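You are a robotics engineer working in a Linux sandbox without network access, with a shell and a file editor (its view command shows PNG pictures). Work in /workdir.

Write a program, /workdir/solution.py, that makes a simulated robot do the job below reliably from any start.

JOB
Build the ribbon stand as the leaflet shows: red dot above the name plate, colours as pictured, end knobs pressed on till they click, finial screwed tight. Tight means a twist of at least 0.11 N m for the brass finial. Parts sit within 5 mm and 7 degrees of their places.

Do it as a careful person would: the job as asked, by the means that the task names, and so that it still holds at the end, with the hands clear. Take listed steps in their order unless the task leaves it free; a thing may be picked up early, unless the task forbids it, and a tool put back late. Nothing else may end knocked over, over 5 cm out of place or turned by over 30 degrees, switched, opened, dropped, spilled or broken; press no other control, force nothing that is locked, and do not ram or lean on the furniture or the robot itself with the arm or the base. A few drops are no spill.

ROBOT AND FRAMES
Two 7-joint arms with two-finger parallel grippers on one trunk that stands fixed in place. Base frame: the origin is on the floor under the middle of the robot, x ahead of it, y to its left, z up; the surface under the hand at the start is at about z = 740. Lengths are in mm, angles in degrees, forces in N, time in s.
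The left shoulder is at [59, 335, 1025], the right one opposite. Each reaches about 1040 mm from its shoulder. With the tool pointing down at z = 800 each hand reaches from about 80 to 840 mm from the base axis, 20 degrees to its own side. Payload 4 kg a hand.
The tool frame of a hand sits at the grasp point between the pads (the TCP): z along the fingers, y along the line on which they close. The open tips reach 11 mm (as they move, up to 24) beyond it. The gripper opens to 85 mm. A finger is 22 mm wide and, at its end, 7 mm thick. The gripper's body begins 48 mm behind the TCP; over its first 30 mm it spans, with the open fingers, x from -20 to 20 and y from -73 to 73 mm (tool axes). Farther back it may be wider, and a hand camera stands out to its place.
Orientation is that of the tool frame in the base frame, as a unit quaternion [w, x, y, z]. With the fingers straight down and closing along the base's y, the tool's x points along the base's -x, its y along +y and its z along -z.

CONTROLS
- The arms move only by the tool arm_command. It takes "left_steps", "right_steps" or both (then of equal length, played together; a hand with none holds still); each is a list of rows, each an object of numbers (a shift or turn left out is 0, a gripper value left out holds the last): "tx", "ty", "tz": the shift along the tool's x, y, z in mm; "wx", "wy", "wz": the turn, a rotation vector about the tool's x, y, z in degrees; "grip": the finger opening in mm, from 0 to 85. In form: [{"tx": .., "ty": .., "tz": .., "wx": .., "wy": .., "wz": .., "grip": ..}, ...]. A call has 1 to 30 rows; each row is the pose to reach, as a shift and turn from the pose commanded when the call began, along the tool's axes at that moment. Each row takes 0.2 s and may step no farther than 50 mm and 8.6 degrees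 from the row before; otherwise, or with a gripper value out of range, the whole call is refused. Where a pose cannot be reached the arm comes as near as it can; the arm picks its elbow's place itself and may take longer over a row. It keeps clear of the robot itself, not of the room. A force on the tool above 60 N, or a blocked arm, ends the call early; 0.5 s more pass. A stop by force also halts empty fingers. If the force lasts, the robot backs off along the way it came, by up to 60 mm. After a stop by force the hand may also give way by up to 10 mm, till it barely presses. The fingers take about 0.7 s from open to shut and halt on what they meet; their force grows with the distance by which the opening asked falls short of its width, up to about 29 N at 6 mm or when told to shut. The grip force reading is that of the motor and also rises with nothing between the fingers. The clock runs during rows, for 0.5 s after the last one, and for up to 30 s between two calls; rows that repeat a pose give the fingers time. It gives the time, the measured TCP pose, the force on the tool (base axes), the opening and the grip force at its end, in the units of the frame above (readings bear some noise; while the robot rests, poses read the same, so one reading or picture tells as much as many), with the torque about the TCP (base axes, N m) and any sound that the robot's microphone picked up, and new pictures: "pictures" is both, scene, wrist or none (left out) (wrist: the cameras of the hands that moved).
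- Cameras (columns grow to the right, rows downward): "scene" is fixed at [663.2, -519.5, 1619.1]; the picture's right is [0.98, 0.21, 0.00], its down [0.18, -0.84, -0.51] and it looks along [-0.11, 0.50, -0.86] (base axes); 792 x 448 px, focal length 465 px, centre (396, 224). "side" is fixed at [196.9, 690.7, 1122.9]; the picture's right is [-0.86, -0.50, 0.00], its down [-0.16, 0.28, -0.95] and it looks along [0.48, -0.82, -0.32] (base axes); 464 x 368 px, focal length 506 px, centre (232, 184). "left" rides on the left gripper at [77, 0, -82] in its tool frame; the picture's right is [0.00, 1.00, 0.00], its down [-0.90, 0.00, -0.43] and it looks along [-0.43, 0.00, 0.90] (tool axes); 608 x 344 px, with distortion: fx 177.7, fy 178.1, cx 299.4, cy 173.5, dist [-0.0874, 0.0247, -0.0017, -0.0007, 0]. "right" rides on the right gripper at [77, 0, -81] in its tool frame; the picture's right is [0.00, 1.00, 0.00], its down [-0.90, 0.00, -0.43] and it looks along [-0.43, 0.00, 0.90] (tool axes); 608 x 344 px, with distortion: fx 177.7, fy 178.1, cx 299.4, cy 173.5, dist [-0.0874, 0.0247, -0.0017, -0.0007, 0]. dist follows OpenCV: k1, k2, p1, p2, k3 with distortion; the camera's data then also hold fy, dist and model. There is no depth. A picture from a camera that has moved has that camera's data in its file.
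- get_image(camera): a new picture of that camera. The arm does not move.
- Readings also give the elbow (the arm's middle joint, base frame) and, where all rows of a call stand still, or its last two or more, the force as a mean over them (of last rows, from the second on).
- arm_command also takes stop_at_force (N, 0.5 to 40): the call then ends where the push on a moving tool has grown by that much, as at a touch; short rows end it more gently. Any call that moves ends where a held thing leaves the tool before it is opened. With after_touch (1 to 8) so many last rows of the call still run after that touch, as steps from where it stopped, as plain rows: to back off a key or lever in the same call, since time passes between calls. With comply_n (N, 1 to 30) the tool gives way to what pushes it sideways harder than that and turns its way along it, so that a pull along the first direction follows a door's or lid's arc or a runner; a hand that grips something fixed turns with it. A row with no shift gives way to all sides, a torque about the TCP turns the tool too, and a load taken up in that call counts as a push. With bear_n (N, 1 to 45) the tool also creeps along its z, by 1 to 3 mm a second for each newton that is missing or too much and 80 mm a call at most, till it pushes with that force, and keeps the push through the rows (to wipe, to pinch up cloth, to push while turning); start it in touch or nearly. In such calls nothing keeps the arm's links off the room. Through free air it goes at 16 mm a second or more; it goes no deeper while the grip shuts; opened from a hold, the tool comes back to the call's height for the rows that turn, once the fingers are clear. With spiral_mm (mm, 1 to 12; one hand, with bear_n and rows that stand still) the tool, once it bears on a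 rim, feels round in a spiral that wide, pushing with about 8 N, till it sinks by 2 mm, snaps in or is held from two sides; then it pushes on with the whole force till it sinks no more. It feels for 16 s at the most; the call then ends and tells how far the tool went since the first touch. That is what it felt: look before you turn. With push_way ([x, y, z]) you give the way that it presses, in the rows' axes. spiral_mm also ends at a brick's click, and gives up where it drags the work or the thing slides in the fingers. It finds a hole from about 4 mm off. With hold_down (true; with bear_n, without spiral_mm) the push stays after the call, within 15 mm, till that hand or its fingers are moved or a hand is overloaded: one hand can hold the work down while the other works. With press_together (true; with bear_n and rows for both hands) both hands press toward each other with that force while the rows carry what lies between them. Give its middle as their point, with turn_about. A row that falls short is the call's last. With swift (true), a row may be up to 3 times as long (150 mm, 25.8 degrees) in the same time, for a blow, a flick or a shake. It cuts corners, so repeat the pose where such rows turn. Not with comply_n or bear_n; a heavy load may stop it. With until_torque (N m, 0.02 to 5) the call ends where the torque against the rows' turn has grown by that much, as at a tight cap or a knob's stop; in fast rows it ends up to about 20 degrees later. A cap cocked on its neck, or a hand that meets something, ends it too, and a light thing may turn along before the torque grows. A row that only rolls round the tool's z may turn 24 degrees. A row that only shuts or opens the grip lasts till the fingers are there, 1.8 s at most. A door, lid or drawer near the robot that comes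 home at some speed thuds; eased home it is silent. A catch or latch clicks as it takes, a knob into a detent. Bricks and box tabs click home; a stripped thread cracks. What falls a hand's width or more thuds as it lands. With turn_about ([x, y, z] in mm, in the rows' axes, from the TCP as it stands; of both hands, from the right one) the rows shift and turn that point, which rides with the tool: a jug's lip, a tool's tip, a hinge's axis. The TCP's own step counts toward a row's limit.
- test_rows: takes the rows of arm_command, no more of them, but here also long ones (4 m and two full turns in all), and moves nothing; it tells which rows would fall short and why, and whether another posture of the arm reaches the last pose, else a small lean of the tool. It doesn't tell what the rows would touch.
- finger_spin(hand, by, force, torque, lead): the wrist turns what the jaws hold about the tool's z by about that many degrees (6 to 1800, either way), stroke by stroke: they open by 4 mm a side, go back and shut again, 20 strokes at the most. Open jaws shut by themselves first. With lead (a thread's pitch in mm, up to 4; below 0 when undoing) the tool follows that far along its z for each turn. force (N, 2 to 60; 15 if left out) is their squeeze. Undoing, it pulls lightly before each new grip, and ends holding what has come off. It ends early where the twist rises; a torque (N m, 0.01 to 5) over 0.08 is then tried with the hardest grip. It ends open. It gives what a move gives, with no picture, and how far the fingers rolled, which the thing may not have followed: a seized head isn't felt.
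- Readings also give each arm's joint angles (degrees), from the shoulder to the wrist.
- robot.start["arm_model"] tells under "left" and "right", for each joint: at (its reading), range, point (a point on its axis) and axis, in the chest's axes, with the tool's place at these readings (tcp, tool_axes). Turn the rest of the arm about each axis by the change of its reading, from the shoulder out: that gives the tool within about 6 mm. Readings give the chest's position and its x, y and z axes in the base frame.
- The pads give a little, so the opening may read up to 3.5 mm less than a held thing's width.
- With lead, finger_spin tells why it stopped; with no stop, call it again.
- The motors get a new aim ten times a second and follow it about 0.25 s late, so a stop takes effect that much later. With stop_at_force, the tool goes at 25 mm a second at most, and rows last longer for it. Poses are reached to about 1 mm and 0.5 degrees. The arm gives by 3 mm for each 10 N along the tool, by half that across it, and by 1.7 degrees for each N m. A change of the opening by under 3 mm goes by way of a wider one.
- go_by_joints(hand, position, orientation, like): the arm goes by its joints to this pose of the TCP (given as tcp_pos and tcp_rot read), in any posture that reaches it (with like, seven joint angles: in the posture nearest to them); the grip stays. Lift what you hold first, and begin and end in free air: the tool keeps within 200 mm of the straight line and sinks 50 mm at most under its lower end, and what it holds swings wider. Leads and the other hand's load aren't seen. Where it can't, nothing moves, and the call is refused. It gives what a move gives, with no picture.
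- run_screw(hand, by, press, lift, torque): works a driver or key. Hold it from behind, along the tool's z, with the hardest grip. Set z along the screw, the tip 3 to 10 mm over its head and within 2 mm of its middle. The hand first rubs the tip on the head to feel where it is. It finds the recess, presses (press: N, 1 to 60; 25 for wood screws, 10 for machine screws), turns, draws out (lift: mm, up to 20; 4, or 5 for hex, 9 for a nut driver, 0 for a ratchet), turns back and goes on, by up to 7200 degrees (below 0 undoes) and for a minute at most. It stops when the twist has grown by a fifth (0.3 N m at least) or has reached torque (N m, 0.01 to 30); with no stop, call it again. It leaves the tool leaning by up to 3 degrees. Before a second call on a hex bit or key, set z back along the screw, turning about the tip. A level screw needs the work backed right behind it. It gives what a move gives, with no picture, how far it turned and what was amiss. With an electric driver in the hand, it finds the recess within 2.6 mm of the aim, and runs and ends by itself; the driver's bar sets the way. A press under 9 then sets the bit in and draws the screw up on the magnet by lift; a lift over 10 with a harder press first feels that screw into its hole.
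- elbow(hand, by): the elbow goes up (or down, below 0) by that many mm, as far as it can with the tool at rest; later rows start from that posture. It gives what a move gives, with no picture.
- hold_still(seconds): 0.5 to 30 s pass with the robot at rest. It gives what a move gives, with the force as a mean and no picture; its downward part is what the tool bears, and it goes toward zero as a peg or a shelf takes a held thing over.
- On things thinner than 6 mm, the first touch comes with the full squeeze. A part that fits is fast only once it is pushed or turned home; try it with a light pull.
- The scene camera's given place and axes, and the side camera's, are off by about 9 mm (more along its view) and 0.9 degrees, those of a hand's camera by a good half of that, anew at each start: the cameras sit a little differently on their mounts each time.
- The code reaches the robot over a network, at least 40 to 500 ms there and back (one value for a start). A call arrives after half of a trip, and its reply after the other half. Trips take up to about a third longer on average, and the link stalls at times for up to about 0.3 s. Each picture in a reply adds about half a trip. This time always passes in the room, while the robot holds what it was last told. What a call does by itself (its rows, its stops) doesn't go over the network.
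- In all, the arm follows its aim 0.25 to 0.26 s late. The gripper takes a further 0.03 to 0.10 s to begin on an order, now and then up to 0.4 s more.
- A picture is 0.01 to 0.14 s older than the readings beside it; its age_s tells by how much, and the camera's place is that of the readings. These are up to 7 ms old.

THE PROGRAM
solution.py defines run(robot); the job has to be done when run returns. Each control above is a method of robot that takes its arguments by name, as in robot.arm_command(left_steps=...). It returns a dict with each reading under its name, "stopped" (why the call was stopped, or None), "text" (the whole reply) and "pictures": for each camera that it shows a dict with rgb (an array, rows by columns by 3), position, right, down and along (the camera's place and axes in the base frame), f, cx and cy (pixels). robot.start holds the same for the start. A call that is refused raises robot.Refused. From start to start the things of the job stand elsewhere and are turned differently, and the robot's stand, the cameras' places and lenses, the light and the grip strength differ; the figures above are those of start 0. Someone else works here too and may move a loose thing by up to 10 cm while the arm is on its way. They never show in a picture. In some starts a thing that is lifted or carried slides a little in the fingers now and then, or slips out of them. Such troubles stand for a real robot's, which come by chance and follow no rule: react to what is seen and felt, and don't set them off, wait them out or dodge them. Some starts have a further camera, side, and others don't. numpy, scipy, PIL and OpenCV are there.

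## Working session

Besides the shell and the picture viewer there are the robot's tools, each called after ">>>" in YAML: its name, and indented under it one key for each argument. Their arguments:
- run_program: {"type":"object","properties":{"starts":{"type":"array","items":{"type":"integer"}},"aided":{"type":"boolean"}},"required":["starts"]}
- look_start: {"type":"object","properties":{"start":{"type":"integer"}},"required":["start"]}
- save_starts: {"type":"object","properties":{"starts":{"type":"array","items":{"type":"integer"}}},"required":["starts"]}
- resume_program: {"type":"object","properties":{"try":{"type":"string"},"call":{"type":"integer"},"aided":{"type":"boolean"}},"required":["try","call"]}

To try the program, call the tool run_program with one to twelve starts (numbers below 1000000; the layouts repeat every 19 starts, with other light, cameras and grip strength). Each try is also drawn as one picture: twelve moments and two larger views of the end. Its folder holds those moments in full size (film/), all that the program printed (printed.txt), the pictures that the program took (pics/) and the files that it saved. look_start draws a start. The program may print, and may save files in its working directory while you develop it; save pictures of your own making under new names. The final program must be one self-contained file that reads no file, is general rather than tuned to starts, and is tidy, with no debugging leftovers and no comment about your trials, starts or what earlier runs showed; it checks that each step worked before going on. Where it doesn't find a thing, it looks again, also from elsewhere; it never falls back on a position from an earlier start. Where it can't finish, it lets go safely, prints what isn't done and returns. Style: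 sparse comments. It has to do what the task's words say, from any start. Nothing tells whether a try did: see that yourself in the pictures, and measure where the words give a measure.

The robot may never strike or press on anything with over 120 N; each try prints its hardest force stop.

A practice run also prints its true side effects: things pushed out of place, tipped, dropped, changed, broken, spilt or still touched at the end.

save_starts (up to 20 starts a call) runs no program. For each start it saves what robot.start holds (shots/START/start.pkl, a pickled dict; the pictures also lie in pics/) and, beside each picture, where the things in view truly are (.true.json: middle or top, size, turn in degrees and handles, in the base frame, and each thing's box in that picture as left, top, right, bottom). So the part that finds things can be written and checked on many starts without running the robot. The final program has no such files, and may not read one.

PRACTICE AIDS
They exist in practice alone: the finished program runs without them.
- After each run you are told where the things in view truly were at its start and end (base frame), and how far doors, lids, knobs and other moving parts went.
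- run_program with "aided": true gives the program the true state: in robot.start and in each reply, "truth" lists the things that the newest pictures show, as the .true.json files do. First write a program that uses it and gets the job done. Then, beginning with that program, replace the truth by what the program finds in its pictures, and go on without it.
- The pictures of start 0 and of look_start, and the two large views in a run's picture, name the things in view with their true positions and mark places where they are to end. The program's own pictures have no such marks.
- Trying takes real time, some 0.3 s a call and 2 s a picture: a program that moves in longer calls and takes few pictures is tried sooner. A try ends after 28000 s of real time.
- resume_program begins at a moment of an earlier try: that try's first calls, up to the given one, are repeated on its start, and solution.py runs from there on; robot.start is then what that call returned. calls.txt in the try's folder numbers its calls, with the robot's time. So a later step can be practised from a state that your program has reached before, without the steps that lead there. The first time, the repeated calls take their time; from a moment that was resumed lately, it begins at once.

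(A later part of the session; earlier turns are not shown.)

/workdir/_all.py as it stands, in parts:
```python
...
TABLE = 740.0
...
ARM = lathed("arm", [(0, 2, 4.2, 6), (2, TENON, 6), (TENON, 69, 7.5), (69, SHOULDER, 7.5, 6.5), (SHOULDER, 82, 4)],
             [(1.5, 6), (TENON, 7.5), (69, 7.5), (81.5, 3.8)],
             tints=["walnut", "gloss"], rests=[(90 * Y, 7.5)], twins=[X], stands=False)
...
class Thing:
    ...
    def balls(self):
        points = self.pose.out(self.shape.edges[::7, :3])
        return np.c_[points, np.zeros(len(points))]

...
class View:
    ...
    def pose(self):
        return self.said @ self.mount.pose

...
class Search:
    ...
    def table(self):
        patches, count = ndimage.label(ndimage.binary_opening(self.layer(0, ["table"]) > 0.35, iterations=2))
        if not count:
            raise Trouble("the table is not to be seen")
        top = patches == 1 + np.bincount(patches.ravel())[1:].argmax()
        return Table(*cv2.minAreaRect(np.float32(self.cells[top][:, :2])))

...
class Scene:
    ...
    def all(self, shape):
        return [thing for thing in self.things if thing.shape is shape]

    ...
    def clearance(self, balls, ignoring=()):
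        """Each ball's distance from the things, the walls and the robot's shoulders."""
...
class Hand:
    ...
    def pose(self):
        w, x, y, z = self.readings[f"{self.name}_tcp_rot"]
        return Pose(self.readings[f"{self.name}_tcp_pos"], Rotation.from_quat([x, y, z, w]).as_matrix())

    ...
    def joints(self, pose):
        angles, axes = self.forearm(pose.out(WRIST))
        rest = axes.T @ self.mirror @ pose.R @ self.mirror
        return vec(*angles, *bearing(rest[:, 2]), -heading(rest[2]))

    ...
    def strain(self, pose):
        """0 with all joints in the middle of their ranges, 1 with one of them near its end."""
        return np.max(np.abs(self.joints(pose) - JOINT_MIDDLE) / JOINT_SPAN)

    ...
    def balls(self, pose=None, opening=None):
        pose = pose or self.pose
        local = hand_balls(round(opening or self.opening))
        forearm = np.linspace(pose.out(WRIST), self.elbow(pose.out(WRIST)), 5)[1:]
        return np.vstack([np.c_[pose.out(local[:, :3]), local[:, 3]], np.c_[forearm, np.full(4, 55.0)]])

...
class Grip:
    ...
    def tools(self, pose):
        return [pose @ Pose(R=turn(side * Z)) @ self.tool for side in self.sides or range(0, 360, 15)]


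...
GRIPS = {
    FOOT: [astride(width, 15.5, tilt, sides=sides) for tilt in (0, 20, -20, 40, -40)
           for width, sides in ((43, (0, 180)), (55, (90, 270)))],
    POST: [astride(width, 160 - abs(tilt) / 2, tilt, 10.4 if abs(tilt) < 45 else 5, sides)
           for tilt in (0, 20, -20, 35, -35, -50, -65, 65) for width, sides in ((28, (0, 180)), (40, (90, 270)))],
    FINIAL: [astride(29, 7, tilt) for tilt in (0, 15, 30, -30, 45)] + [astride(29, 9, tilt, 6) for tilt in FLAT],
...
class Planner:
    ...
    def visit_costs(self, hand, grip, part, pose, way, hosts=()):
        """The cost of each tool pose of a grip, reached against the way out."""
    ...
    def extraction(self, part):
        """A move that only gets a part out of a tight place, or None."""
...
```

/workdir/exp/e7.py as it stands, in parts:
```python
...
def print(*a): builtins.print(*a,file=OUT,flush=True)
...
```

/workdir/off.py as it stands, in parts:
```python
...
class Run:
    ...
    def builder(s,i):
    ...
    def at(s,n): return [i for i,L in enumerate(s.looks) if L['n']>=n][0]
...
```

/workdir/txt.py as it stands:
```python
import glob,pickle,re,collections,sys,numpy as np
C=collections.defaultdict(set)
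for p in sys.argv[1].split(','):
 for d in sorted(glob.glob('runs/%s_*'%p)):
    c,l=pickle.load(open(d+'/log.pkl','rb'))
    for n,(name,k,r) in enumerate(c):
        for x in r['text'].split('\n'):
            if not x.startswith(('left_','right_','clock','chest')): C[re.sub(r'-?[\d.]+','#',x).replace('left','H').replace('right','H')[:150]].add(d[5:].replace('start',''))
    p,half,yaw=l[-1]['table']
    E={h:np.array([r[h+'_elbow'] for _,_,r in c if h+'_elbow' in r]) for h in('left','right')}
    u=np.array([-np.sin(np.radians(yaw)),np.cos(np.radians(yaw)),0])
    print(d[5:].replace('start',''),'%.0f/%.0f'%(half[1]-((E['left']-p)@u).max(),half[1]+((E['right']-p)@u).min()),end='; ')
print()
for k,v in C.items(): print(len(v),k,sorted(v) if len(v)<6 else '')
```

>>> run_program:
  starts: [126,134,136,139,141,142,143,144,146,148,149,159]
  aided: false

```text
start 126: the program ran to its end; ended at 1357 s after 524 calls; force stops 0; side effects: none; picture: runs/023_start126/film.png
truly, at the start (base frame, mm): iron foot middle [440.0, 118.0, 761.0], turned -88.0 degrees; wooden post middle [660.0, 353.0, 848.0], turned -33.0 degrees; spool arm middle [343.0, 366.0, 789.0], turned -76.0 degrees; small red ribbon spool middle [693.0, -281.0, 755.0], turned -52.0 degrees; spool arm middle [360.0, 299.0, 789.0], turned -76.0 degrees; small gold ribbon spool middle [510.0, -202.0, 755.0], turned 117.0 degrees; spool arm middle [410.0, 384.0, 789.0], turned -76.0 degrees; small blue ribbon spool middle [611.0, 164.0, 755.0], turned -133.0 degrees; spool arm middle [428.0, 316.0, 789.0], turned -76.0 degrees; small pink ribbon spool middle [419.0, -196.0, 755.0], turned -120.0 degrees; brass finial middle [512.0, -34.0, 758.0], turned -48.0 degrees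; end knob middle [325.0, 151.0, 750.0], turned 151.0 degrees; end knob middle [337.0, 97.0, 750.0], turned -97.0 degrees; end knob middle [408.0, -68.0, 750.0], turned -60.0 degrees; end knob middle [531.0, -101.0, 750.0], turned 101.0 degrees; arm holder middle [385.0, 341.0, 755.0], turned -76.0 degrees
truly, at the end (base frame, mm): iron foot middle [440.0, 118.0, 761.0], turned -88.0 degrees; wooden post middle [440.0, 117.0, 860.0], turned -88.0 degrees; spool arm middle [439.0, 149.0, 897.0], turned -8.0 degrees; small red ribbon spool middle [439.0, 158.0, 818.0], turned -81.0 degrees; spool arm middle [441.0, 86.0, 933.0], turned -178.0 degrees; small gold ribbon spool middle [441.0, 78.0, 854.0], turned 176.0 degrees; spool arm middle [439.0, 149.0, 819.0], turned -8.0 degrees; small blue ribbon spool middle [439.0, 158.0, 896.0], turned 1.0 degrees; spool arm middle [441.0, 86.0, 855.0], turned -177.0 degrees; small pink ribbon spool middle [441.0, 77.0, 932.0], turned 1.0 degrees; brass finial middle [440.0, 117.0, 975.0], turned -16.0 degrees; end knob middle [437.0, 190.0, 818.0], turned 2.0 degrees; end knob middle [437.0, 190.0, 896.0], turned -173.0 degrees; end knob middle [443.0, 45.0, 854.0], turned -3.0 degrees; end knob middle [442.0, 45.0, 932.0], turned 17.0 degrees; arm holder middle [385.0, 340.0, 755.0], turned -75.0 degrees
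At the pink spool: the pink spool is not where it was.
The ribbon stand is built.
calls 524 clock 1357 cpu 54

start 134: the program ran to its end; ended at 1363 s after 546 calls; force stops 0; side effects: none; picture: runs/023_start134/film.png
truly, at the start (base frame, mm): iron foot middle [519.0, 66.0, 761.0], turned 133.0 degrees; wooden post middle [596.0, 388.0, 848.0], turned 37.0 degrees; spool arm middle [441.0, 328.0, 789.0], turned -92.0 degrees; small red ribbon spool middle [465.0, -102.0, 755.0], turned -83.0 degrees; spool arm middle [438.0, 258.0, 789.0], turned -92.0 degrees; small gold ribbon spool middle [626.0, -360.0, 755.0], turned -28.0 degrees; spool arm middle [511.0, 325.0, 789.0], turned -92.0 degrees; small blue ribbon spool middle [426.0, -283.0, 755.0], turned 123.0 degrees; spool arm middle [508.0, 255.0, 789.0], turned -92.0 degrees; small pink ribbon spool middle [343.0, -99.0, 755.0], turned 41.0 degrees; brass finial middle [573.0, -201.0, 758.0], turned 76.0 degrees; end knob middle [393.0, 166.0, 750.0], turned 4.0 degrees; end knob middle [571.0, 257.0, 750.0], turned 49.0 degrees; end knob middle [331.0, 212.0, 750.0], turned 51.0 degrees; end knob middle [610.0, -63.0, 750.0], turned -171.0 degrees; arm holder middle [475.0, 292.0, 755.0], turned -92.0 degrees
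truly, at the end (base frame, mm): iron foot middle [489.0, 39.0, 761.0], turned 90.0 degrees; wooden post middle [489.0, 39.0, 860.0], turned 90.0 degrees; spool arm middle [489.0, 70.0, 933.0], turned -9.0 degrees; small red ribbon spool middle [489.0, -1.0, 818.0], turned -5.0 degrees; spool arm middle [489.0, 8.0, 897.0], turned -178.0 degrees; small gold ribbon spool middle [489.0, 80.0, 854.0], turned -177.0 degrees; spool arm middle [489.0, 71.0, 855.0], turned -170.0 degrees; small blue ribbon spool middle [489.0, -1.0, 896.0], turned 4.0 degrees; spool arm middle [489.0, 8.0, 819.0], turned -9.0 degrees; small pink ribbon spool middle [488.0, 81.0, 932.0], turned -177.0 degrees; brass finial middle [489.0, 39.0, 975.0], turned -178.0 degrees; end knob middle [490.0, -33.0, 896.0], turned 177.0 degrees; end knob middle [488.0, 112.0, 932.0], turned 3.0 degrees; end knob middle [489.0, 112.0, 854.0], turned 163.0 degrees; end knob middle [490.0, -33.0, 818.0], turned 0.0 degrees; arm holder middle [475.0, 291.0, 755.0], turned -92.0 degrees
At the foot: the foot is not where it was.
The ribbon stand is built.
calls 546 clock 1363 cpu 53

start 136: the program ran to its end; ended at 1431 s after 551 calls; force stops 0; side effects: none; picture: runs/023_start136/film.png
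truly, at the start (base frame, mm): iron foot middle [525.0, 1.0, 761.0], turned 89.0 degrees; wooden post middle [327.0, 150.0, 848.0], turned 112.0 degrees; spool arm middle [421.0, 227.0, 789.0], turned -83.0 degrees; small red ribbon spool middle [300.0, -246.0, 755.0], turned -86.0 degrees; spool arm middle [430.0, 158.0, 789.0], turned -83.0 degrees; small gold ribbon spool middle [587.0, -513.0, 755.0], turned -171.0 degrees; spool arm middle [490.0, 237.0, 789.0], turned -83.0 degrees; small blue ribbon spool middle [565.0, -270.0, 755.0], turned 87.0 degrees; spool arm middle [499.0, 167.0, 789.0], turned -83.0 degrees; small pink ribbon spool middle [501.0, -431.0, 755.0], turned -156.0 degrees; brass finial middle [421.0, -383.0, 758.0], turned -133.0 degrees; end knob middle [330.0, 82.0, 750.0], turned 42.0 degrees; end knob middle [378.0, 17.0, 750.0], turned -60.0 degrees; end knob middle [371.0, -199.0, 750.0], turned 153.0 degrees; end knob middle [445.0, -211.0, 750.0], turned 130.0 degrees; arm holder middle [460.0, 197.0, 755.0], turned -83.0 degrees
truly, at the end (base frame, mm): iron foot middle [525.0, 1.0, 761.0], turned 89.0 degrees; wooden post middle [525.0, 1.0, 860.0], turned 89.0 degrees; spool arm middle [525.0, 32.0, 933.0], turned -172.0 degrees; small red ribbon spool middle [524.0, -39.0, 818.0], turned -2.0 degrees; spool arm middle [525.0, -31.0, 897.0], turned 180.0 degrees; small gold ribbon spool middle [525.0, 40.0, 854.0], turned -180.0 degrees; spool arm middle [525.0, 32.0, 855.0], turned -10.0 degrees; small blue ribbon spool middle [525.0, -39.0, 896.0], turned 8.0 degrees; spool arm middle [524.0, -31.0, 819.0], turned 179.0 degrees; small pink ribbon spool middle [525.0, 41.0, 932.0], turned -1.0 degrees; brass finial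 middle [525.0, 1.0, 975.0], turned 46.0 degrees; end knob middle [526.0, 73.0, 854.0], turned 155.0 degrees; end knob middle [526.0, 73.0, 932.0], turned -180.0 degrees; end knob middle [524.0, -72.0, 818.0], turned 3.0 degrees; end knob middle [524.0, -72.0, 896.0], turned 1.0 degrees
At the knob for the blue spool: the knob was not between the fingers.
The ribbon stand is built.
calls 551 clock 1431 cpu 50

start 139: the program ran to its end; ended at 1053 s after 420 calls; force stops 0; side effects: none; picture: runs/023_start139/film.png
truly, at the start (base frame, mm): iron foot middle [467.0, 35.0, 761.0], turned 1.0 degrees; wooden post middle [539.0, 374.0, 848.0], turned 86.0 degrees; spool arm middle [381.0, 321.0, 789.0], turned -85.0 degrees; small red ribbon spool middle [448.0, -204.0, 755.0], turned 101.0 degrees; spool arm middle [387.0, 252.0, 789.0], turned -85.0 degrees; small gold ribbon spool middle [619.0, -21.0, 755.0], turned -74.0 degrees; spool arm middle [450.0, 328.0, 789.0], turned -85.0 degrees; small blue ribbon spool middle [652.0, -166.0, 755.0], turned -142.0 degrees; spool arm middle [457.0, 258.0, 789.0], turned -85.0 degrees; small pink ribbon spool middle [586.0, -342.0, 755.0], turned -142.0 degrees; brass finial middle [478.0, -120.0, 758.0], turned -97.0 degrees; end knob middle [392.0, 410.0, 750.0], turned -165.0 degrees; end knob middle [623.0, 209.0, 750.0], turned -100.0 degrees; end knob middle [459.0, 126.0, 750.0], turned -87.0 degrees; end knob middle [528.0, -116.0, 750.0], turned -179.0 degrees; arm holder middle [419.0, 290.0, 755.0], turned -85.0 degrees
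truly, at the end (base frame, mm): iron foot middle [507.0, 13.0, 761.0], turned 90.0 degrees; wooden post middle [507.0, 13.0, 860.0], turned 90.0 degrees; spool arm middle [507.0, 45.0, 933.0], turned -29.0 degrees; small red ribbon spool middle [448.0, -204.0, 755.0], turned 101.0 degrees; spool arm middle [508.0, -18.0, 897.0], turned -179.0 degrees; small gold ribbon spool middle [619.0, -21.0, 755.0], turned -74.0 degrees; spool arm middle [507.0, 44.0, 855.0], turned -8.0 degrees; small blue ribbon spool middle [652.0, -166.0, 755.0], turned -142.0 degrees; spool arm middle [291.0, 192.0, 748.0], turned 2.0 degrees; small pink ribbon spool middle [586.0, -342.0, 755.0], turned -142.0 degrees; brass finial middle [507.0, 13.0, 975.0], turned -171.0 degrees; end knob middle [392.0, 410.0, 750.0], turned -165.0 degrees; end knob middle [623.0, 209.0, 750.0], turned -100.0 degrees; end knob middle [459.0, 126.0, 750.0], turned -87.0 degrees; end knob middle [528.0, -116.0, 750.0], turned -179.0 degrees; arm holder middle [419.0, 289.0, 755.0], turned -84.0 degrees
At the post: the post slipped out of the fingers.
At the post: the post slipped out of the fingers.
At the arm for the red spool: the arm slipped out of the fingers.
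At the arm for the red spool: no hand can bring it.
At the arm for the red spool: no hand can bring it.
At the arm for the red spool: no hand can bring it.
At the arm for the red spool: no hand can bring it.
At the arm for the red spool: no hand can bring it.
At the arm for the red spool: no hand can bring it.
At the arm for the red spool: no hand can bring it.
Not done: arm for the red spool, red spool, gold spool, blue spool, pink spool, knob for the red spool, knob for the gold spool, knob for the blue spool, knob for the pink spool.
calls 420 clock 1053 cpu 69

start 141: the program ran to its end; ended at 1240 s after 513 calls; force stops 0; side effects: none; picture: runs/023_start141/film.png
truly, at the start (base frame, mm): iron foot middle [432.0, -142.0, 761.0], turned 80.0 degrees; wooden post middle [357.0, 140.0, 848.0], turned 30.0 degrees; spool arm middle [455.0, 316.0, 789.0], turned -57.0 degrees; small red ribbon spool middle [561.0, -117.0, 755.0], turned 152.0 degrees; spool arm middle [493.0, 257.0, 789.0], turned -57.0 degrees; small gold ribbon spool middle [598.0, -344.0, 755.0], turned -174.0 degrees; spool arm middle [514.0, 354.0, 789.0], turned -57.0 degrees; small blue ribbon spool middle [590.0, -11.0, 755.0], turned 100.0 degrees; spool arm middle [552.0, 296.0, 789.0], turned -57.0 degrees; small pink ribbon spool middle [387.0, -340.0, 755.0], turned 147.0 degrees; brass finial middle [547.0, -258.0, 758.0], turned -102.0 degrees; end knob middle [361.0, 200.0, 750.0], turned 84.0 degrees; end knob middle [542.0, 63.0, 750.0], turned 25.0 degrees; end knob middle [491.0, 128.0, 750.0], turned -69.0 degrees; end knob middle [430.0, 8.0, 750.0], turned 95.0 degrees; arm holder middle [504.0, 306.0, 755.0], turned -57.0 degrees
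truly, at the end (base frame, mm): iron foot middle [432.0, -142.0, 761.0], turned 80.0 degrees; wooden post middle [432.0, -142.0, 860.0], turned 80.0 degrees; spool arm middle [438.0, -112.0, 933.0], turned -20.0 degrees; small red ribbon spool middle [425.0, -182.0, 818.0], turned -4.0 degrees; spool arm middle [427.0, -173.0, 897.0], turned -20.0 degrees; small gold ribbon spool middle [439.0, -103.0, 854.0], turned -10.0 degrees; spool arm middle [438.0, -111.0, 855.0], turned 180.0 degrees; small blue ribbon spool middle [425.0, -182.0, 896.0], turned 163.0 degrees; spool arm middle [427.0, -173.0, 819.0], turned 180.0 degrees; small pink ribbon spool middle [439.0, -103.0, 932.0], turned 144.0 degrees; brass finial middle [432.0, -142.0, 975.0], turned 24.0 degrees; end knob middle [445.0, -71.0, 854.0], turned -6.0 degrees; end knob middle [420.0, -214.0, 896.0], turned 171.0 degrees; end knob middle [445.0, -71.0, 932.0], turned 175.0 degrees; end knob middle [420.0, -214.0, 818.0], turned -12.0 degrees; arm holder middle [503.0, 306.0, 755.0], turned -57.0 degrees
The ribbon stand is built.
calls 513 clock 1240 cpu 49

start 142: the program ran to its end; ended at 1410 s after 559 calls; force stops 0; side effects: none; picture: runs/023_start142/film.png
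truly, at the start (base frame, mm): iron foot middle [563.0, 80.0, 761.0], turned -103.0 degrees; wooden post middle [417.0, 177.0, 848.0], turned -131.0 degrees; spool arm middle [500.0, 324.0, 789.0], turned -99.0 degrees; small red ribbon spool middle [406.0, -84.0, 755.0], turned 161.0 degrees; spool arm middle [489.0, 255.0, 789.0], turned -99.0 degrees; small gold ribbon spool middle [611.0, -119.0, 755.0], turned 173.0 degrees; spool arm middle [570.0, 313.0, 789.0], turned -99.0 degrees; small blue ribbon spool middle [382.0, -191.0, 755.0], turned -138.0 degrees; spool arm middle [559.0, 244.0, 789.0], turned -99.0 degrees; small pink ribbon spool middle [702.0, -301.0, 755.0], turned -43.0 degrees; brass finial middle [547.0, -248.0, 758.0], turned 170.0 degrees; end knob middle [649.0, 251.0, 750.0], turned 22.0 degrees; end knob middle [380.0, -7.0, 750.0], turned 43.0 degrees; end knob middle [611.0, -51.0, 750.0], turned -49.0 degrees; end knob middle [517.0, -102.0, 750.0], turned -143.0 degrees; arm holder middle [529.0, 284.0, 755.0], turned -99.0 degrees
truly, at the end (base frame, mm): iron foot middle [562.0, 80.0, 761.0], turned -103.0 degrees; wooden post middle [562.0, 80.0, 860.0], turned -103.0 degrees; spool arm middle [569.0, 110.0, 897.0], turned -16.0 degrees; small red ribbon spool middle [571.0, 119.0, 818.0], turned -12.0 degrees; spool arm middle [556.0, 50.0, 933.0], turned 168.0 degrees; small gold ribbon spool middle [554.0, 42.0, 854.0], turned -13.0 degrees; spool arm middle [569.0, 110.0, 819.0], turned -16.0 degrees; small blue ribbon spool middle [571.0, 120.0, 896.0], turned -19.0 degrees; spool arm middle [555.0, 50.0, 855.0], turned -16.0 degrees; small pink ribbon spool middle [554.0, 42.0, 932.0], turned 168.0 degrees; brass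 finial middle [562.0, 80.0, 975.0], turned 113.0 degrees; end knob middle [579.0, 151.0, 818.0], turned 165.0 degrees; end knob middle [578.0, 151.0, 896.0], turned 18.0 degrees; end knob middle [546.0, 9.0, 932.0], turned 169.0 degrees; end knob middle [546.0, 9.0, 854.0], turned -15.0 degrees; arm holder middle [529.0, 283.0, 755.0], turned -99.0 degrees
At the arm for the gold spool: the arm slipped out of the fingers.
The ribbon stand is built.
calls 559 clock 1410 cpu 58

start 143: the program ran to its end; ended at 1195 s after 510 calls; force stops 0; side effects: none; picture: runs/023_start143/film.png
truly, at the start (base frame, mm): iron foot middle [546.0, 26.0, 761.0], turned 129.0 degrees; wooden post middle [399.0, 291.0, 848.0], turned -157.0 degrees; spool arm middle [501.0, 319.0, 789.0], turned -71.0 degrees; small red ribbon spool middle [464.0, -229.0, 755.0], turned 98.0 degrees; spool arm middle [524.0, 252.0, 789.0], turned -71.0 degrees; small gold ribbon spool middle [632.0, -145.0, 755.0], turned -7.0 degrees; spool arm middle [568.0, 341.0, 789.0], turned -71.0 degrees; small blue ribbon spool middle [480.0, -136.0, 755.0], turned 120.0 degrees; spool arm middle [590.0, 275.0, 789.0], turned -71.0 degrees; small pink ribbon spool middle [368.0, -333.0, 755.0], turned -31.0 degrees; brass finial middle [639.0, -236.0, 758.0], turned -10.0 degrees; end knob middle [566.0, 176.0, 750.0], turned 74.0 degrees; end knob middle [351.0, -30.0, 750.0], turned -34.0 degrees; end knob middle [391.0, 61.0, 750.0], turned -80.0 degrees; end knob middle [621.0, -335.0, 750.0], turned 72.0 degrees; arm holder middle [546.0, 297.0, 755.0], turned -71.0 degrees
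truly, at the end (base frame, mm): iron foot middle [547.0, 26.0, 761.0], turned 90.0 degrees; wooden post middle [547.0, 26.0, 860.0], turned 90.0 degrees; spool arm middle [548.0, 57.0, 933.0], turned -171.0 degrees; small red ribbon spool middle [547.0, -13.0, 818.0], turned 96.0 degrees; spool arm middle [547.0, -5.0, 897.0], turned -170.0 degrees; small gold ribbon spool middle [548.0, 66.0, 854.0], turned 180.0 degrees; spool arm middle [547.0, 57.0, 855.0], turned -10.0 degrees; small blue ribbon spool middle [547.0, -14.0, 896.0], turned 6.0 degrees; spool arm middle [547.0, -5.0, 819.0], turned -180.0 degrees; small pink ribbon spool middle [547.0, 67.0, 932.0], turned 180.0 degrees; brass finial middle [547.0, 26.0, 975.0], turned 35.0 degrees; end knob middle [548.0, 99.0, 854.0], turned 177.0 degrees; end knob middle [547.0, -47.0, 896.0], turned -176.0 degrees; end knob middle [548.0, 99.0, 932.0], turned -178.0 degrees; end knob middle [547.0, -47.0, 818.0], turned 9.0 degrees; arm holder middle [545.0, 296.0, 755.0], turned -71.0 degrees
The ribbon stand is built.
calls 510 clock 1195 cpu 46

start 144: the program ran to its end; ended at 1228 s after 470 calls; force stops 0; side effects: none; picture: runs/023_start144/film.png
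truly, at the start (base frame, mm): iron foot middle [530.0, 13.0, 761.0], turned 96.0 degrees; wooden post middle [542.0, 184.0, 848.0], turned -51.0 degrees; spool arm middle [332.0, 109.0, 789.0], turned -88.0 degrees; small red ribbon spool middle [639.0, -401.0, 755.0], turned 171.0 degrees; spool arm middle [334.0, 39.0, 789.0], turned -88.0 degrees; small gold ribbon spool middle [400.0, -150.0, 755.0], turned -12.0 degrees; spool arm middle [402.0, 111.0, 789.0], turned -88.0 degrees; small blue ribbon spool middle [527.0, -231.0, 755.0], turned -4.0 degrees; spool arm middle [404.0, 41.0, 789.0], turned -88.0 degrees; small pink ribbon spool middle [524.0, -383.0, 755.0], turned -120.0 degrees; brass finial middle [314.0, -366.0, 758.0], turned 15.0 degrees; end knob middle [245.0, 102.0, 750.0], turned -6.0 degrees; end knob middle [425.0, -65.0, 750.0], turned 81.0 degrees; end knob middle [278.0, -159.0, 750.0], turned -126.0 degrees; end knob middle [368.0, -226.0, 750.0], turned 162.0 degrees; arm holder middle [368.0, 75.0, 755.0], turned -88.0 degrees
truly, at the end (base frame, mm): iron foot middle [530.0, 13.0, 761.0], turned 96.0 degrees; wooden post middle [530.0, 13.0, 860.0], turned 96.0 degrees; spool arm middle [527.0, 44.0, 933.0], turned -175.0 degrees; small red ribbon spool middle [534.0, -27.0, 818.0], turned 5.0 degrees; spool arm middle [533.0, -18.0, 897.0], turned 5.0 degrees; small gold ribbon spool middle [526.0, 52.0, 854.0], turned -175.0 degrees; spool arm middle [527.0, 44.0, 855.0], turned -165.0 degrees; small blue ribbon spool middle [534.0, -27.0, 896.0], turned -174.0 degrees; spool arm middle [533.0, -18.0, 819.0], turned -5.0 degrees; small pink ribbon spool middle [526.0, 52.0, 932.0], turned 4.0 degrees; brass finial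 middle [530.0, 13.0, 975.0], turned 5.0 degrees; end knob middle [523.0, 85.0, 854.0], turned 164.0 degrees; end knob middle [523.0, 85.0, 932.0], turned -175.0 degrees; end knob middle [537.0, -60.0, 896.0], turned 6.0 degrees; end knob middle [536.0, -60.0, 818.0], turned 7.0 degrees
The ribbon stand is built.
calls 470 clock 1228 cpu 43

start 146: the program ran to its end; ended at 1217 s after 506 calls; force stops 0; side effects: none; picture: runs/023_start146/film.png
truly, at the start (base frame, mm): iron foot middle [562.0, 151.0, 761.0], turned -13.0 degrees; wooden post middle [740.0, 349.0, 848.0], turned -104.0 degrees; spool arm middle [490.0, 346.0, 789.0], turned -85.0 degrees; small red ribbon spool middle [533.0, -385.0, 755.0], turned 12.0 degrees; spool arm middle [497.0, 277.0, 789.0], turned -85.0 degrees; small gold ribbon spool middle [502.0, -201.0, 755.0], turned 128.0 degrees; spool arm middle [560.0, 353.0, 789.0], turned -85.0 degrees; small blue ribbon spool middle [396.0, -153.0, 755.0], turned -76.0 degrees; spool arm middle [566.0, 283.0, 789.0], turned -85.0 degrees; small pink ribbon spool middle [630.0, -55.0, 755.0], turned 31.0 degrees; brass finial middle [584.0, -246.0, 758.0], turned -110.0 degrees; end knob middle [445.0, 208.0, 750.0], turned -82.0 degrees; end knob middle [413.0, 93.0, 750.0], turned -97.0 degrees; end knob middle [418.0, 23.0, 750.0], turned 49.0 degrees; end knob middle [583.0, -149.0, 750.0], turned 64.0 degrees; arm holder middle [528.0, 315.0, 755.0], turned -85.0 degrees
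truly, at the end (base frame, mm): iron foot middle [549.0, 57.0, 761.0], turned -90.0 degrees; wooden post middle [549.0, 57.0, 860.0], turned -90.0 degrees; spool arm middle [549.0, 88.0, 897.0], turned -10.0 degrees; small red ribbon spool middle [549.0, 97.0, 818.0], turned 180.0 degrees; spool arm middle [549.0, 26.0, 933.0], turned -161.0 degrees; small gold ribbon spool middle [548.0, 17.0, 854.0], turned 5.0 degrees; spool arm middle [549.0, 88.0, 819.0], turned -10.0 degrees; small blue ribbon spool middle [549.0, 96.0, 896.0], turned -178.0 degrees; spool arm middle [549.0, 26.0, 855.0], turned 180.0 degrees; small pink ribbon spool middle [548.0, 16.0, 932.0], turned 178.0 degrees; brass finial middle [549.0, 57.0, 975.0], turned 11.0 degrees; end knob middle [550.0, 130.0, 818.0], turned -178.0 degrees; end knob middle [549.0, 130.0, 896.0], turned -176.0 degrees; end knob middle [548.0, -16.0, 932.0], turned 179.0 degrees; end knob middle [548.0, -16.0, 854.0], turned 175.0 degrees; arm holder middle [529.0, 315.0, 755.0], turned -84.0 degrees
At the foot: the foot is not where it was.
The ribbon stand is built.
calls 506 clock 1217 cpu 48

start 148: the program ran to its end; ended at 1265 s after 480 calls; force stops 0; side effects: none; picture: runs/023_start148/film.png
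truly, at the start (base frame, mm): iron foot middle [493.0, -44.0, 761.0], turned -179.0 degrees; wooden post middle [592.0, 238.0, 848.0], turned -82.0 degrees; spool arm middle [378.0, 282.0, 789.0], turned -105.0 degrees; small red ribbon spool middle [353.0, -29.0, 755.0], turned 170.0 degrees; spool arm middle [360.0, 215.0, 789.0], turned -105.0 degrees; small gold ribbon spool middle [594.0, -373.0, 755.0], turned 126.0 degrees; spool arm middle [445.0, 264.0, 789.0], turned -105.0 degrees; small blue ribbon spool middle [455.0, -286.0, 755.0], turned 41.0 degrees; spool arm middle [427.0, 197.0, 789.0], turned -105.0 degrees; small pink ribbon spool middle [615.0, -242.0, 755.0], turned -73.0 degrees; brass finial middle [806.0, -267.0, 758.0], turned 42.0 degrees; end knob middle [527.0, 169.0, 750.0], turned -152.0 degrees; end knob middle [565.0, 74.0, 750.0], turned 43.0 degrees; end knob middle [621.0, 18.0, 750.0], turned 159.0 degrees; end knob middle [609.0, -99.0, 750.0], turned -154.0 degrees; arm holder middle [403.0, 239.0, 755.0], turned -105.0 degrees
truly, at the end (base frame, mm): iron foot middle [493.0, -43.0, 761.0], turned -90.0 degrees; wooden post middle [494.0, -43.0, 860.0], turned -90.0 degrees; spool arm middle [494.0, -12.0, 897.0], turned -10.0 degrees; small red ribbon spool middle [494.0, -3.0, 818.0], turned -1.0 degrees; spool arm middle [494.0, -74.0, 855.0], turned -2.0 degrees; small gold ribbon spool middle [494.0, -82.0, 854.0], turned 0.0 degrees; spool arm middle [494.0, -12.0, 819.0], turned -10.0 degrees; small blue ribbon spool middle [494.0, -4.0, 896.0], turned 175.0 degrees; spool arm middle [494.0, -74.0, 933.0], turned -3.0 degrees; small pink ribbon spool middle [494.0, -82.0, 932.0], turned -177.0 degrees; brass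 finial middle [494.0, -43.0, 975.0], turned 134.0 degrees; end knob middle [494.0, 29.0, 818.0], turned -1.0 degrees; end knob middle [494.0, 29.0, 896.0], turned 178.0 degrees; end knob middle [494.0, -116.0, 932.0], turned 1.0 degrees; end knob middle [494.0, -116.0, 854.0], turned 0.0 degrees; arm holder middle [403.0, 239.0, 755.0], turned -105.0 degrees
The ribbon stand is built.
calls 480 clock 1265 cpu 45

start 149: the program ran to its end; ended at 1470 s after 611 calls; force stops 0; side effects: none; picture: runs/023_start149/film.png
truly, at the start (base frame, mm): iron foot middle [597.0, -23.0, 761.0], turned 97.0 degrees; wooden post middle [784.0, 253.0, 848.0], turned 77.0 degrees; spool arm middle [523.0, 334.0, 789.0], turned -79.0 degrees; small red ribbon spool middle [466.0, -374.0, 755.0], turned 113.0 degrees; spool arm middle [537.0, 266.0, 789.0], turned -79.0 degrees; small gold ribbon spool middle [623.0, -164.0, 755.0], turned 8.0 degrees; spool arm middle [592.0, 348.0, 789.0], turned -79.0 degrees; small blue ribbon spool middle [607.0, -272.0, 755.0], turned 72.0 degrees; spool arm middle [606.0, 279.0, 789.0], turned -79.0 degrees; small pink ribbon spool middle [483.0, -250.0, 755.0], turned -75.0 degrees; brass finial middle [650.0, -380.0, 758.0], turned -130.0 degrees; end knob middle [463.0, 401.0, 750.0], turned -117.0 degrees; end knob middle [404.0, 28.0, 750.0], turned -83.0 degrees; end knob middle [473.0, -132.0, 750.0], turned 93.0 degrees; end knob middle [707.0, -50.0, 750.0], turned -127.0 degrees; arm holder middle [564.0, 307.0, 755.0], turned -79.0 degrees
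truly, at the end (base frame, mm): iron foot middle [597.0, -23.0, 761.0], turned 97.0 degrees; wooden post middle [597.0, -23.0, 860.0], turned 97.0 degrees; spool arm middle [593.0, 8.0, 933.0], turned -2.0 degrees; small red ribbon spool middle [602.0, -63.0, 818.0], turned 9.0 degrees; spool arm middle [601.0, -54.0, 897.0], turned -174.0 degrees; small gold ribbon spool middle [593.0, 18.0, 854.0], turned 1.0 degrees; spool arm middle [594.0, 8.0, 855.0], turned -3.0 degrees; small blue ribbon spool middle [602.0, -63.0, 896.0], turned 81.0 degrees; spool arm middle [601.0, -54.0, 819.0], turned -173.0 degrees; small pink ribbon spool middle [592.0, 17.0, 932.0], turned -169.0 degrees; brass finial middle [597.0, -23.0, 975.0], turned 168.0 degrees; end knob middle [589.0, 50.0, 854.0], turned 5.0 degrees; end knob middle [588.0, 50.0, 932.0], turned 167.0 degrees; end knob middle [606.0, -95.0, 818.0], turned 142.0 degrees; end knob middle [606.0, -95.0, 896.0], turned 4.0 degrees; arm holder middle [564.0, 307.0, 755.0], turned -79.0 degrees
At the post: the post slipped out of the fingers.
At the gold spool: the gold spool slipped out of the fingers.
At the knob for the blue spool: the knob slipped out of the fingers.
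The ribbon stand is built.
calls 611 clock 1470 cpu 72

start 159: the program ran to its end; ended at 1425 s after 533 calls; force stops 0; side effects: none; picture: runs/023_start159/film.png
truly, at the start (base frame, mm): iron foot middle [581.0, 153.0, 761.0], turned -84.0 degrees; wooden post middle [404.0, 46.0, 848.0], turned 121.0 degrees; spool arm middle [392.0, 313.0, 789.0], turned -81.0 degrees; small red ribbon spool middle [516.0, -383.0, 755.0], turned -61.0 degrees; spool arm middle [404.0, 244.0, 789.0], turned -81.0 degrees; small gold ribbon spool middle [619.0, -367.0, 755.0], turned 44.0 degrees; spool arm middle [461.0, 324.0, 789.0], turned -81.0 degrees; small blue ribbon spool middle [469.0, -252.0, 755.0], turned -14.0 degrees; spool arm middle [473.0, 255.0, 789.0], turned -81.0 degrees; small pink ribbon spool middle [516.0, -32.0, 755.0], turned -79.0 degrees; brass finial middle [601.0, -239.0, 758.0], turned 148.0 degrees; end knob middle [498.0, 399.0, 750.0], turned 67.0 degrees; end knob middle [337.0, 99.0, 750.0], turned -116.0 degrees; end knob middle [295.0, 45.0, 750.0], turned -23.0 degrees; end knob middle [287.0, -93.0, 750.0], turned -128.0 degrees; arm holder middle [433.0, 284.0, 755.0], turned -81.0 degrees
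truly, at the end (base frame, mm): iron foot middle [580.0, 111.0, 761.0], turned -90.0 degrees; wooden post middle [581.0, 111.0, 860.0], turned -90.0 degrees; spool arm middle [580.0, 142.0, 897.0], turned -170.0 degrees; small red ribbon spool middle [581.0, 150.0, 818.0], turned -174.0 degrees; spool arm middle [580.0, 79.0, 933.0], turned -180.0 degrees; small gold ribbon spool middle [581.0, 71.0, 854.0], turned 174.0 degrees; spool arm middle [581.0, 142.0, 819.0], turned -10.0 degrees; small blue ribbon spool middle [580.0, 151.0, 896.0], turned 180.0 degrees; spool arm middle [581.0, 79.0, 855.0], turned -170.0 degrees; small pink ribbon spool middle [580.0, 71.0, 932.0], turned -30.0 degrees; brass finial middle [581.0, 111.0, 975.0], turned 151.0 degrees; end knob middle [581.0, 183.0, 818.0], turned 177.0 degrees; end knob middle [580.0, 183.0, 896.0], turned -173.0 degrees; end knob middle [580.0, 38.0, 932.0], turned -175.0 degrees; end knob middle [580.0, 38.0, 854.0], turned -1.0 degrees; arm holder middle [433.0, 284.0, 755.0], turned -80.0 degrees
At the knob for the gold spool: the knob was not between the fingers.
The ribbon stand is built.
calls 533 clock 1425 cpu 52
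```

```bash
cd /workdir; python3 txt.py 023 | cut -c1-260 | grep -v "^12 "; cat > kn.py <<'EOF'
import glob,re,numpy as np,sys,collections
for p in sys.argv[1].split(','):
  C=collections.defaultdict(collections.Counter)
  for f in sorted(glob.glob('runs/%s_*/dev.txt'%p)):
    slot='';w=0
    for l in open(f):
        if '=====' in l: slot=l.split()[3]; slot='spool' if slot in('red','gold','blue','pink') else slot
        if ' wiggle<push_home' in l: w+=1
        if 'AGAIN' in l: C[slot]['again']+=1
        if 'let_go<release' in l or 'slide<offer' in l:
            C[slot][w if 'release' in l else 'back']+=1; w=0
  print(p,{k:dict(v) for k,v in C.items()})
EOF
python3 kn.py 020,022,023; cat cover.py
```

```text
023_126 217/59; 023_134 170/38; 023_136 59/208; 023_139 122/29; 023_141 206/70; 023_142 147/54; 023_143 139/97; 023_144 80/172; 023_146 196/71; 023_148 146/105; 023_149 131/65; 023_159 107/78; 
11 heard: snap 
3 heard: thud ['023_139', '023_142', '023_149']
3 stopped in row # (H hand): the held thing H the tool; the commanded pose is now the measured one ['023_139', '023_142', '023_149']
1 heard: thud, thud, thud ['023_139']
020 {'post': {0: 11, 1: 1}, 'finial': {0: 12}, 'arm': {1: 3, 0: 44, 2: 1}, 'spool': {0: 42, 1: 8, 'again': 3, 2: 1}, 'knob': {0: 17, 1: 27, 'back': 1, 2: 5, 'again': 1}}
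022 {'post': {0: 10, 1: 2, 'again': 1, 2: 1}, 'finial': {0: 12}, 'arm': {0: 45, 'again': 3, 2: 2, 1: 4}, 'spool': {0: 42, 1: 7, 'again': 1}, 'knob': {0: 23, 1: 25, 'again': 2, 'back': 2, 2: 3}}
023 {'post': {1: 4, 0: 7, 2: 1}, 'finial': {0: 12}, 'arm': {1: 3, 0: 45, 'again': 1}, 'spool': {0: 42, 1: 5, 'again': 3, 'back': 1}, 'knob': {1: 8, 0: 36, 2: 1, 'again': 1}}
from off import *
k=int(sys.argv[1]); rng=np.random.default_rng(k); res=collections.Counter(); bad=[]
for d in (runs('013')+['/workdir/runs/016_start%d'%s for s in(1,3,9,12,16,13)])[k::2]:
    R=Run(d); seen=set()
    for i,(who,slot) in R.who.items():
        if who!='mount' or slot in seen or slot in('foot','post'): continue
        seen.add(slot); b=R.builder(i); H=[h for h in b.hands if h.load]
        if not H: continue
        part=H[0].load; H[0].load=None; S=b.scene; j=max(j for j in R.who if j<i and R.who[j][0]=='pick_up')
        a=vec(*R.looks[j]['readings'][H[0].name+'_tcp_pos']); e=part.middle; others=S.besides(part)
        for rep in range(2):
          for _ in range(50):
            p=(a+rng.random()*(e-a)+rng.normal(0,55,3))*(1,1,0); sh=part.shape
            lying=rng.random()<{ARM:1,FINIAL:1,KNOB:.5,SPOOL:.35}[sh]
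            rest=[r for r in sh.rests if (abs(r.axis[2])<.9)==lying][-1]
            part.pose=Pose(p,turn(rng.uniform(0,360)*Z))@rest; g=ground(part.middle,others)
            if g not in(0,12,30): continue
            part.pose=part.pose.shifted(g*Z)
            gap=lambda:min(o.distance(part.balls[:,:3]+(.6*Z)).min() for o in others)
            if gap()<0 or S.table.inside(p)<10: continue
            if lying and g==0 and sh is not FINIAL:
                step=2*cross(part.pose.axis,Z)
                for _ in range(int(rng.exponential(25))):
                    part.pose=part.pose.shifted(step)
                    if gap()<0 or S.table.inside(part.middle)<10: part.pose=part.pose.shifted(-step); break
            break
          std=any(b.planner.visit_costs(h,g_,part,part.pose,Z).min()<np.inf for g_ in GRIPS[sh] for h in b.hands)
          r='std' if std else 'ext' if b.planner.extraction(part) else 'NONE'; res[sh.name,r]+=1
          if r=='NONE':
              f=b.foot.part; bad.append((d,i,sh.name,part.pose.p,part.pose.R)); print(d[-8:],sh.name,(part.middle-f.pose.p).round(),part.pose.axis.round(1),str(min(others,key=lambda o:o.distance(part.middle))),'leaf %.0f'%S.one(LEAFLET).distance(part.middle))
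print(sorted(res.items())); pickle.dump(bad,open('/tmp/bad%d.pkl'%k,'wb'))
```

```bash
cd /workdir && cat > t.py <<'EOF'
from off import *
R=Run('023_start139'); i=len(R.looks)-1
n=[int(l.split()[0]) for l in open(R.d+'/dev.txt') if 'no hand can' in l][0]
i=R.at(n+1); b=R.builder(i)
for t in b.scene.things: print(t,t.pose.p,t.pose.axis,end='; ')
print(b.scene.table.pose.p,b.scene.table.half)
part=[t for t in b.scene.all(ARM) if not t.host][0]
for h in b.hands:
  for k,g in enumerate(GRIPS[ARM]):
    c=b.planner.visit_costs(h,g,part,part.pose,Z); T=g.tools(part.pose)
    low=[ (h.balls(t,g.opening)@(0,0,1,-1)).min()-TABLE for t in T]; j=np.argmax(low)
    print(h.name[0],k,'%.1f'%c.min(),'low %.1f'%low[j],T[j].axis,'strain %.2f'%h.strain(T[j]),np.round(h.joints(T[j])),'gap %.0f'%b.scene.clearance(h.balls(T[j],g.opening),[part]).min()) if low[j]>0 else 0
print(b.planner.extraction(part))
EOF
python3 t.py
```

```text
leaflet [845.   131.44 740.  ] [0. 0. 1.]; holder [418.98 288.43 740.  ] [0. 0. 1.]; arm [507.21  22.84 898.5 ] [ 0.01 -1.   -0.03]; arm [507.54   2.88 856.58] [ 0.    1.   -0.04]; arm [507.5    2.86 934.5 ] [-0.01  1.   -0.03]; foot [507.36  12.85 740.  ] [0. 0. 1.]; gold spool [618.78 -21.19 740.  ] [0. 0. 1.]; red spool [ 447.91 -203.63  740.  ] [0. 0. 1.]; blue spool [ 652.05 -165.81  740.  ] [0. 0. 1.]; pink spool [ 586.23 -342.14  740.  ] [0. 0. 1.]; knob [459.14 125.69 740.  ] [0. 0. 1.]; knob [ 528.22 -116.12  740.  ] [0. 0. 1.]; knob [622.68 208.77 740.  ] [0. 0. 1.]; knob [392.14 409.45 740.  ] [0. 0. 1.]; finial [507.36  12.85 957.  ] [0. 0. 1.]; post [507.36  12.85 752.  ] [0. 0. 1.]; arm [797.95 357.87 745.94] [-0.18 -0.98  0.02]; [638.  70. 740.] [346. 650.]
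l 8 inf low 3.8 [ 0.12  0.68 -0.72] strain 1.05 [  19.   88.  -12.   12.   55.   90. -104.] gap -34
l 9 inf low 3.9 [ 0.09  0.47 -0.88] strain 0.90 [  12.   80.  -12.   21.   41.   84. -101.] gap -31
l 10 inf low 3.6 [ 0.04  0.23 -0.97] strain 0.90 [  6.  78. -12.  21.  26.  82. -92.] gap -29
l 11 inf low 2.4 [-0.   -0.02 -1.  ] strain 1.07 [  0.  82. -12.  11.  11.  88. -82.] gap -30
l 12 inf low 3.6 [ 0.04  0.23 -0.97] strain 0.90 [  6.  78. -12.  21.  26.  82.  88.] gap -29
l 13 inf low 3.9 [ 0.09  0.47 -0.88] strain 0.90 [ 12.  80. -12.  21.  41.  84.  79.] gap -31
r 8 inf low 3.8 [ 0.12  0.68 -0.72] strain 1.24 [ 31.  92.  39.   0. -76.  61.  59.] gap -34
r 9 inf low 3.9 [ 0.09  0.47 -0.88] strain 1.24 [  35.   89. -176.    0.  154.   71.   48.] gap -31
r 10 inf low 3.6 [ 0.04  0.23 -0.97] strain 1.24 [ 38.  87. 174.   0. 177.  82.  42.] gap -29
r 11 inf low 2.4 [-0.   -0.02 -1.  ] strain 1.24 [  41.   87. -176.    0.  177.   94.   38.] gap -30
r 12 inf low 3.6 [ 0.04  0.23 -0.97] strain 1.24 [  38.   87.  157.    0. -166.   82. -138.] gap -29
r 13 inf low 3.9 [ 0.09  0.47 -0.88] strain 1.24 [  35.   89.  176.    0.  163.   71. -132.] gap -31
None
```

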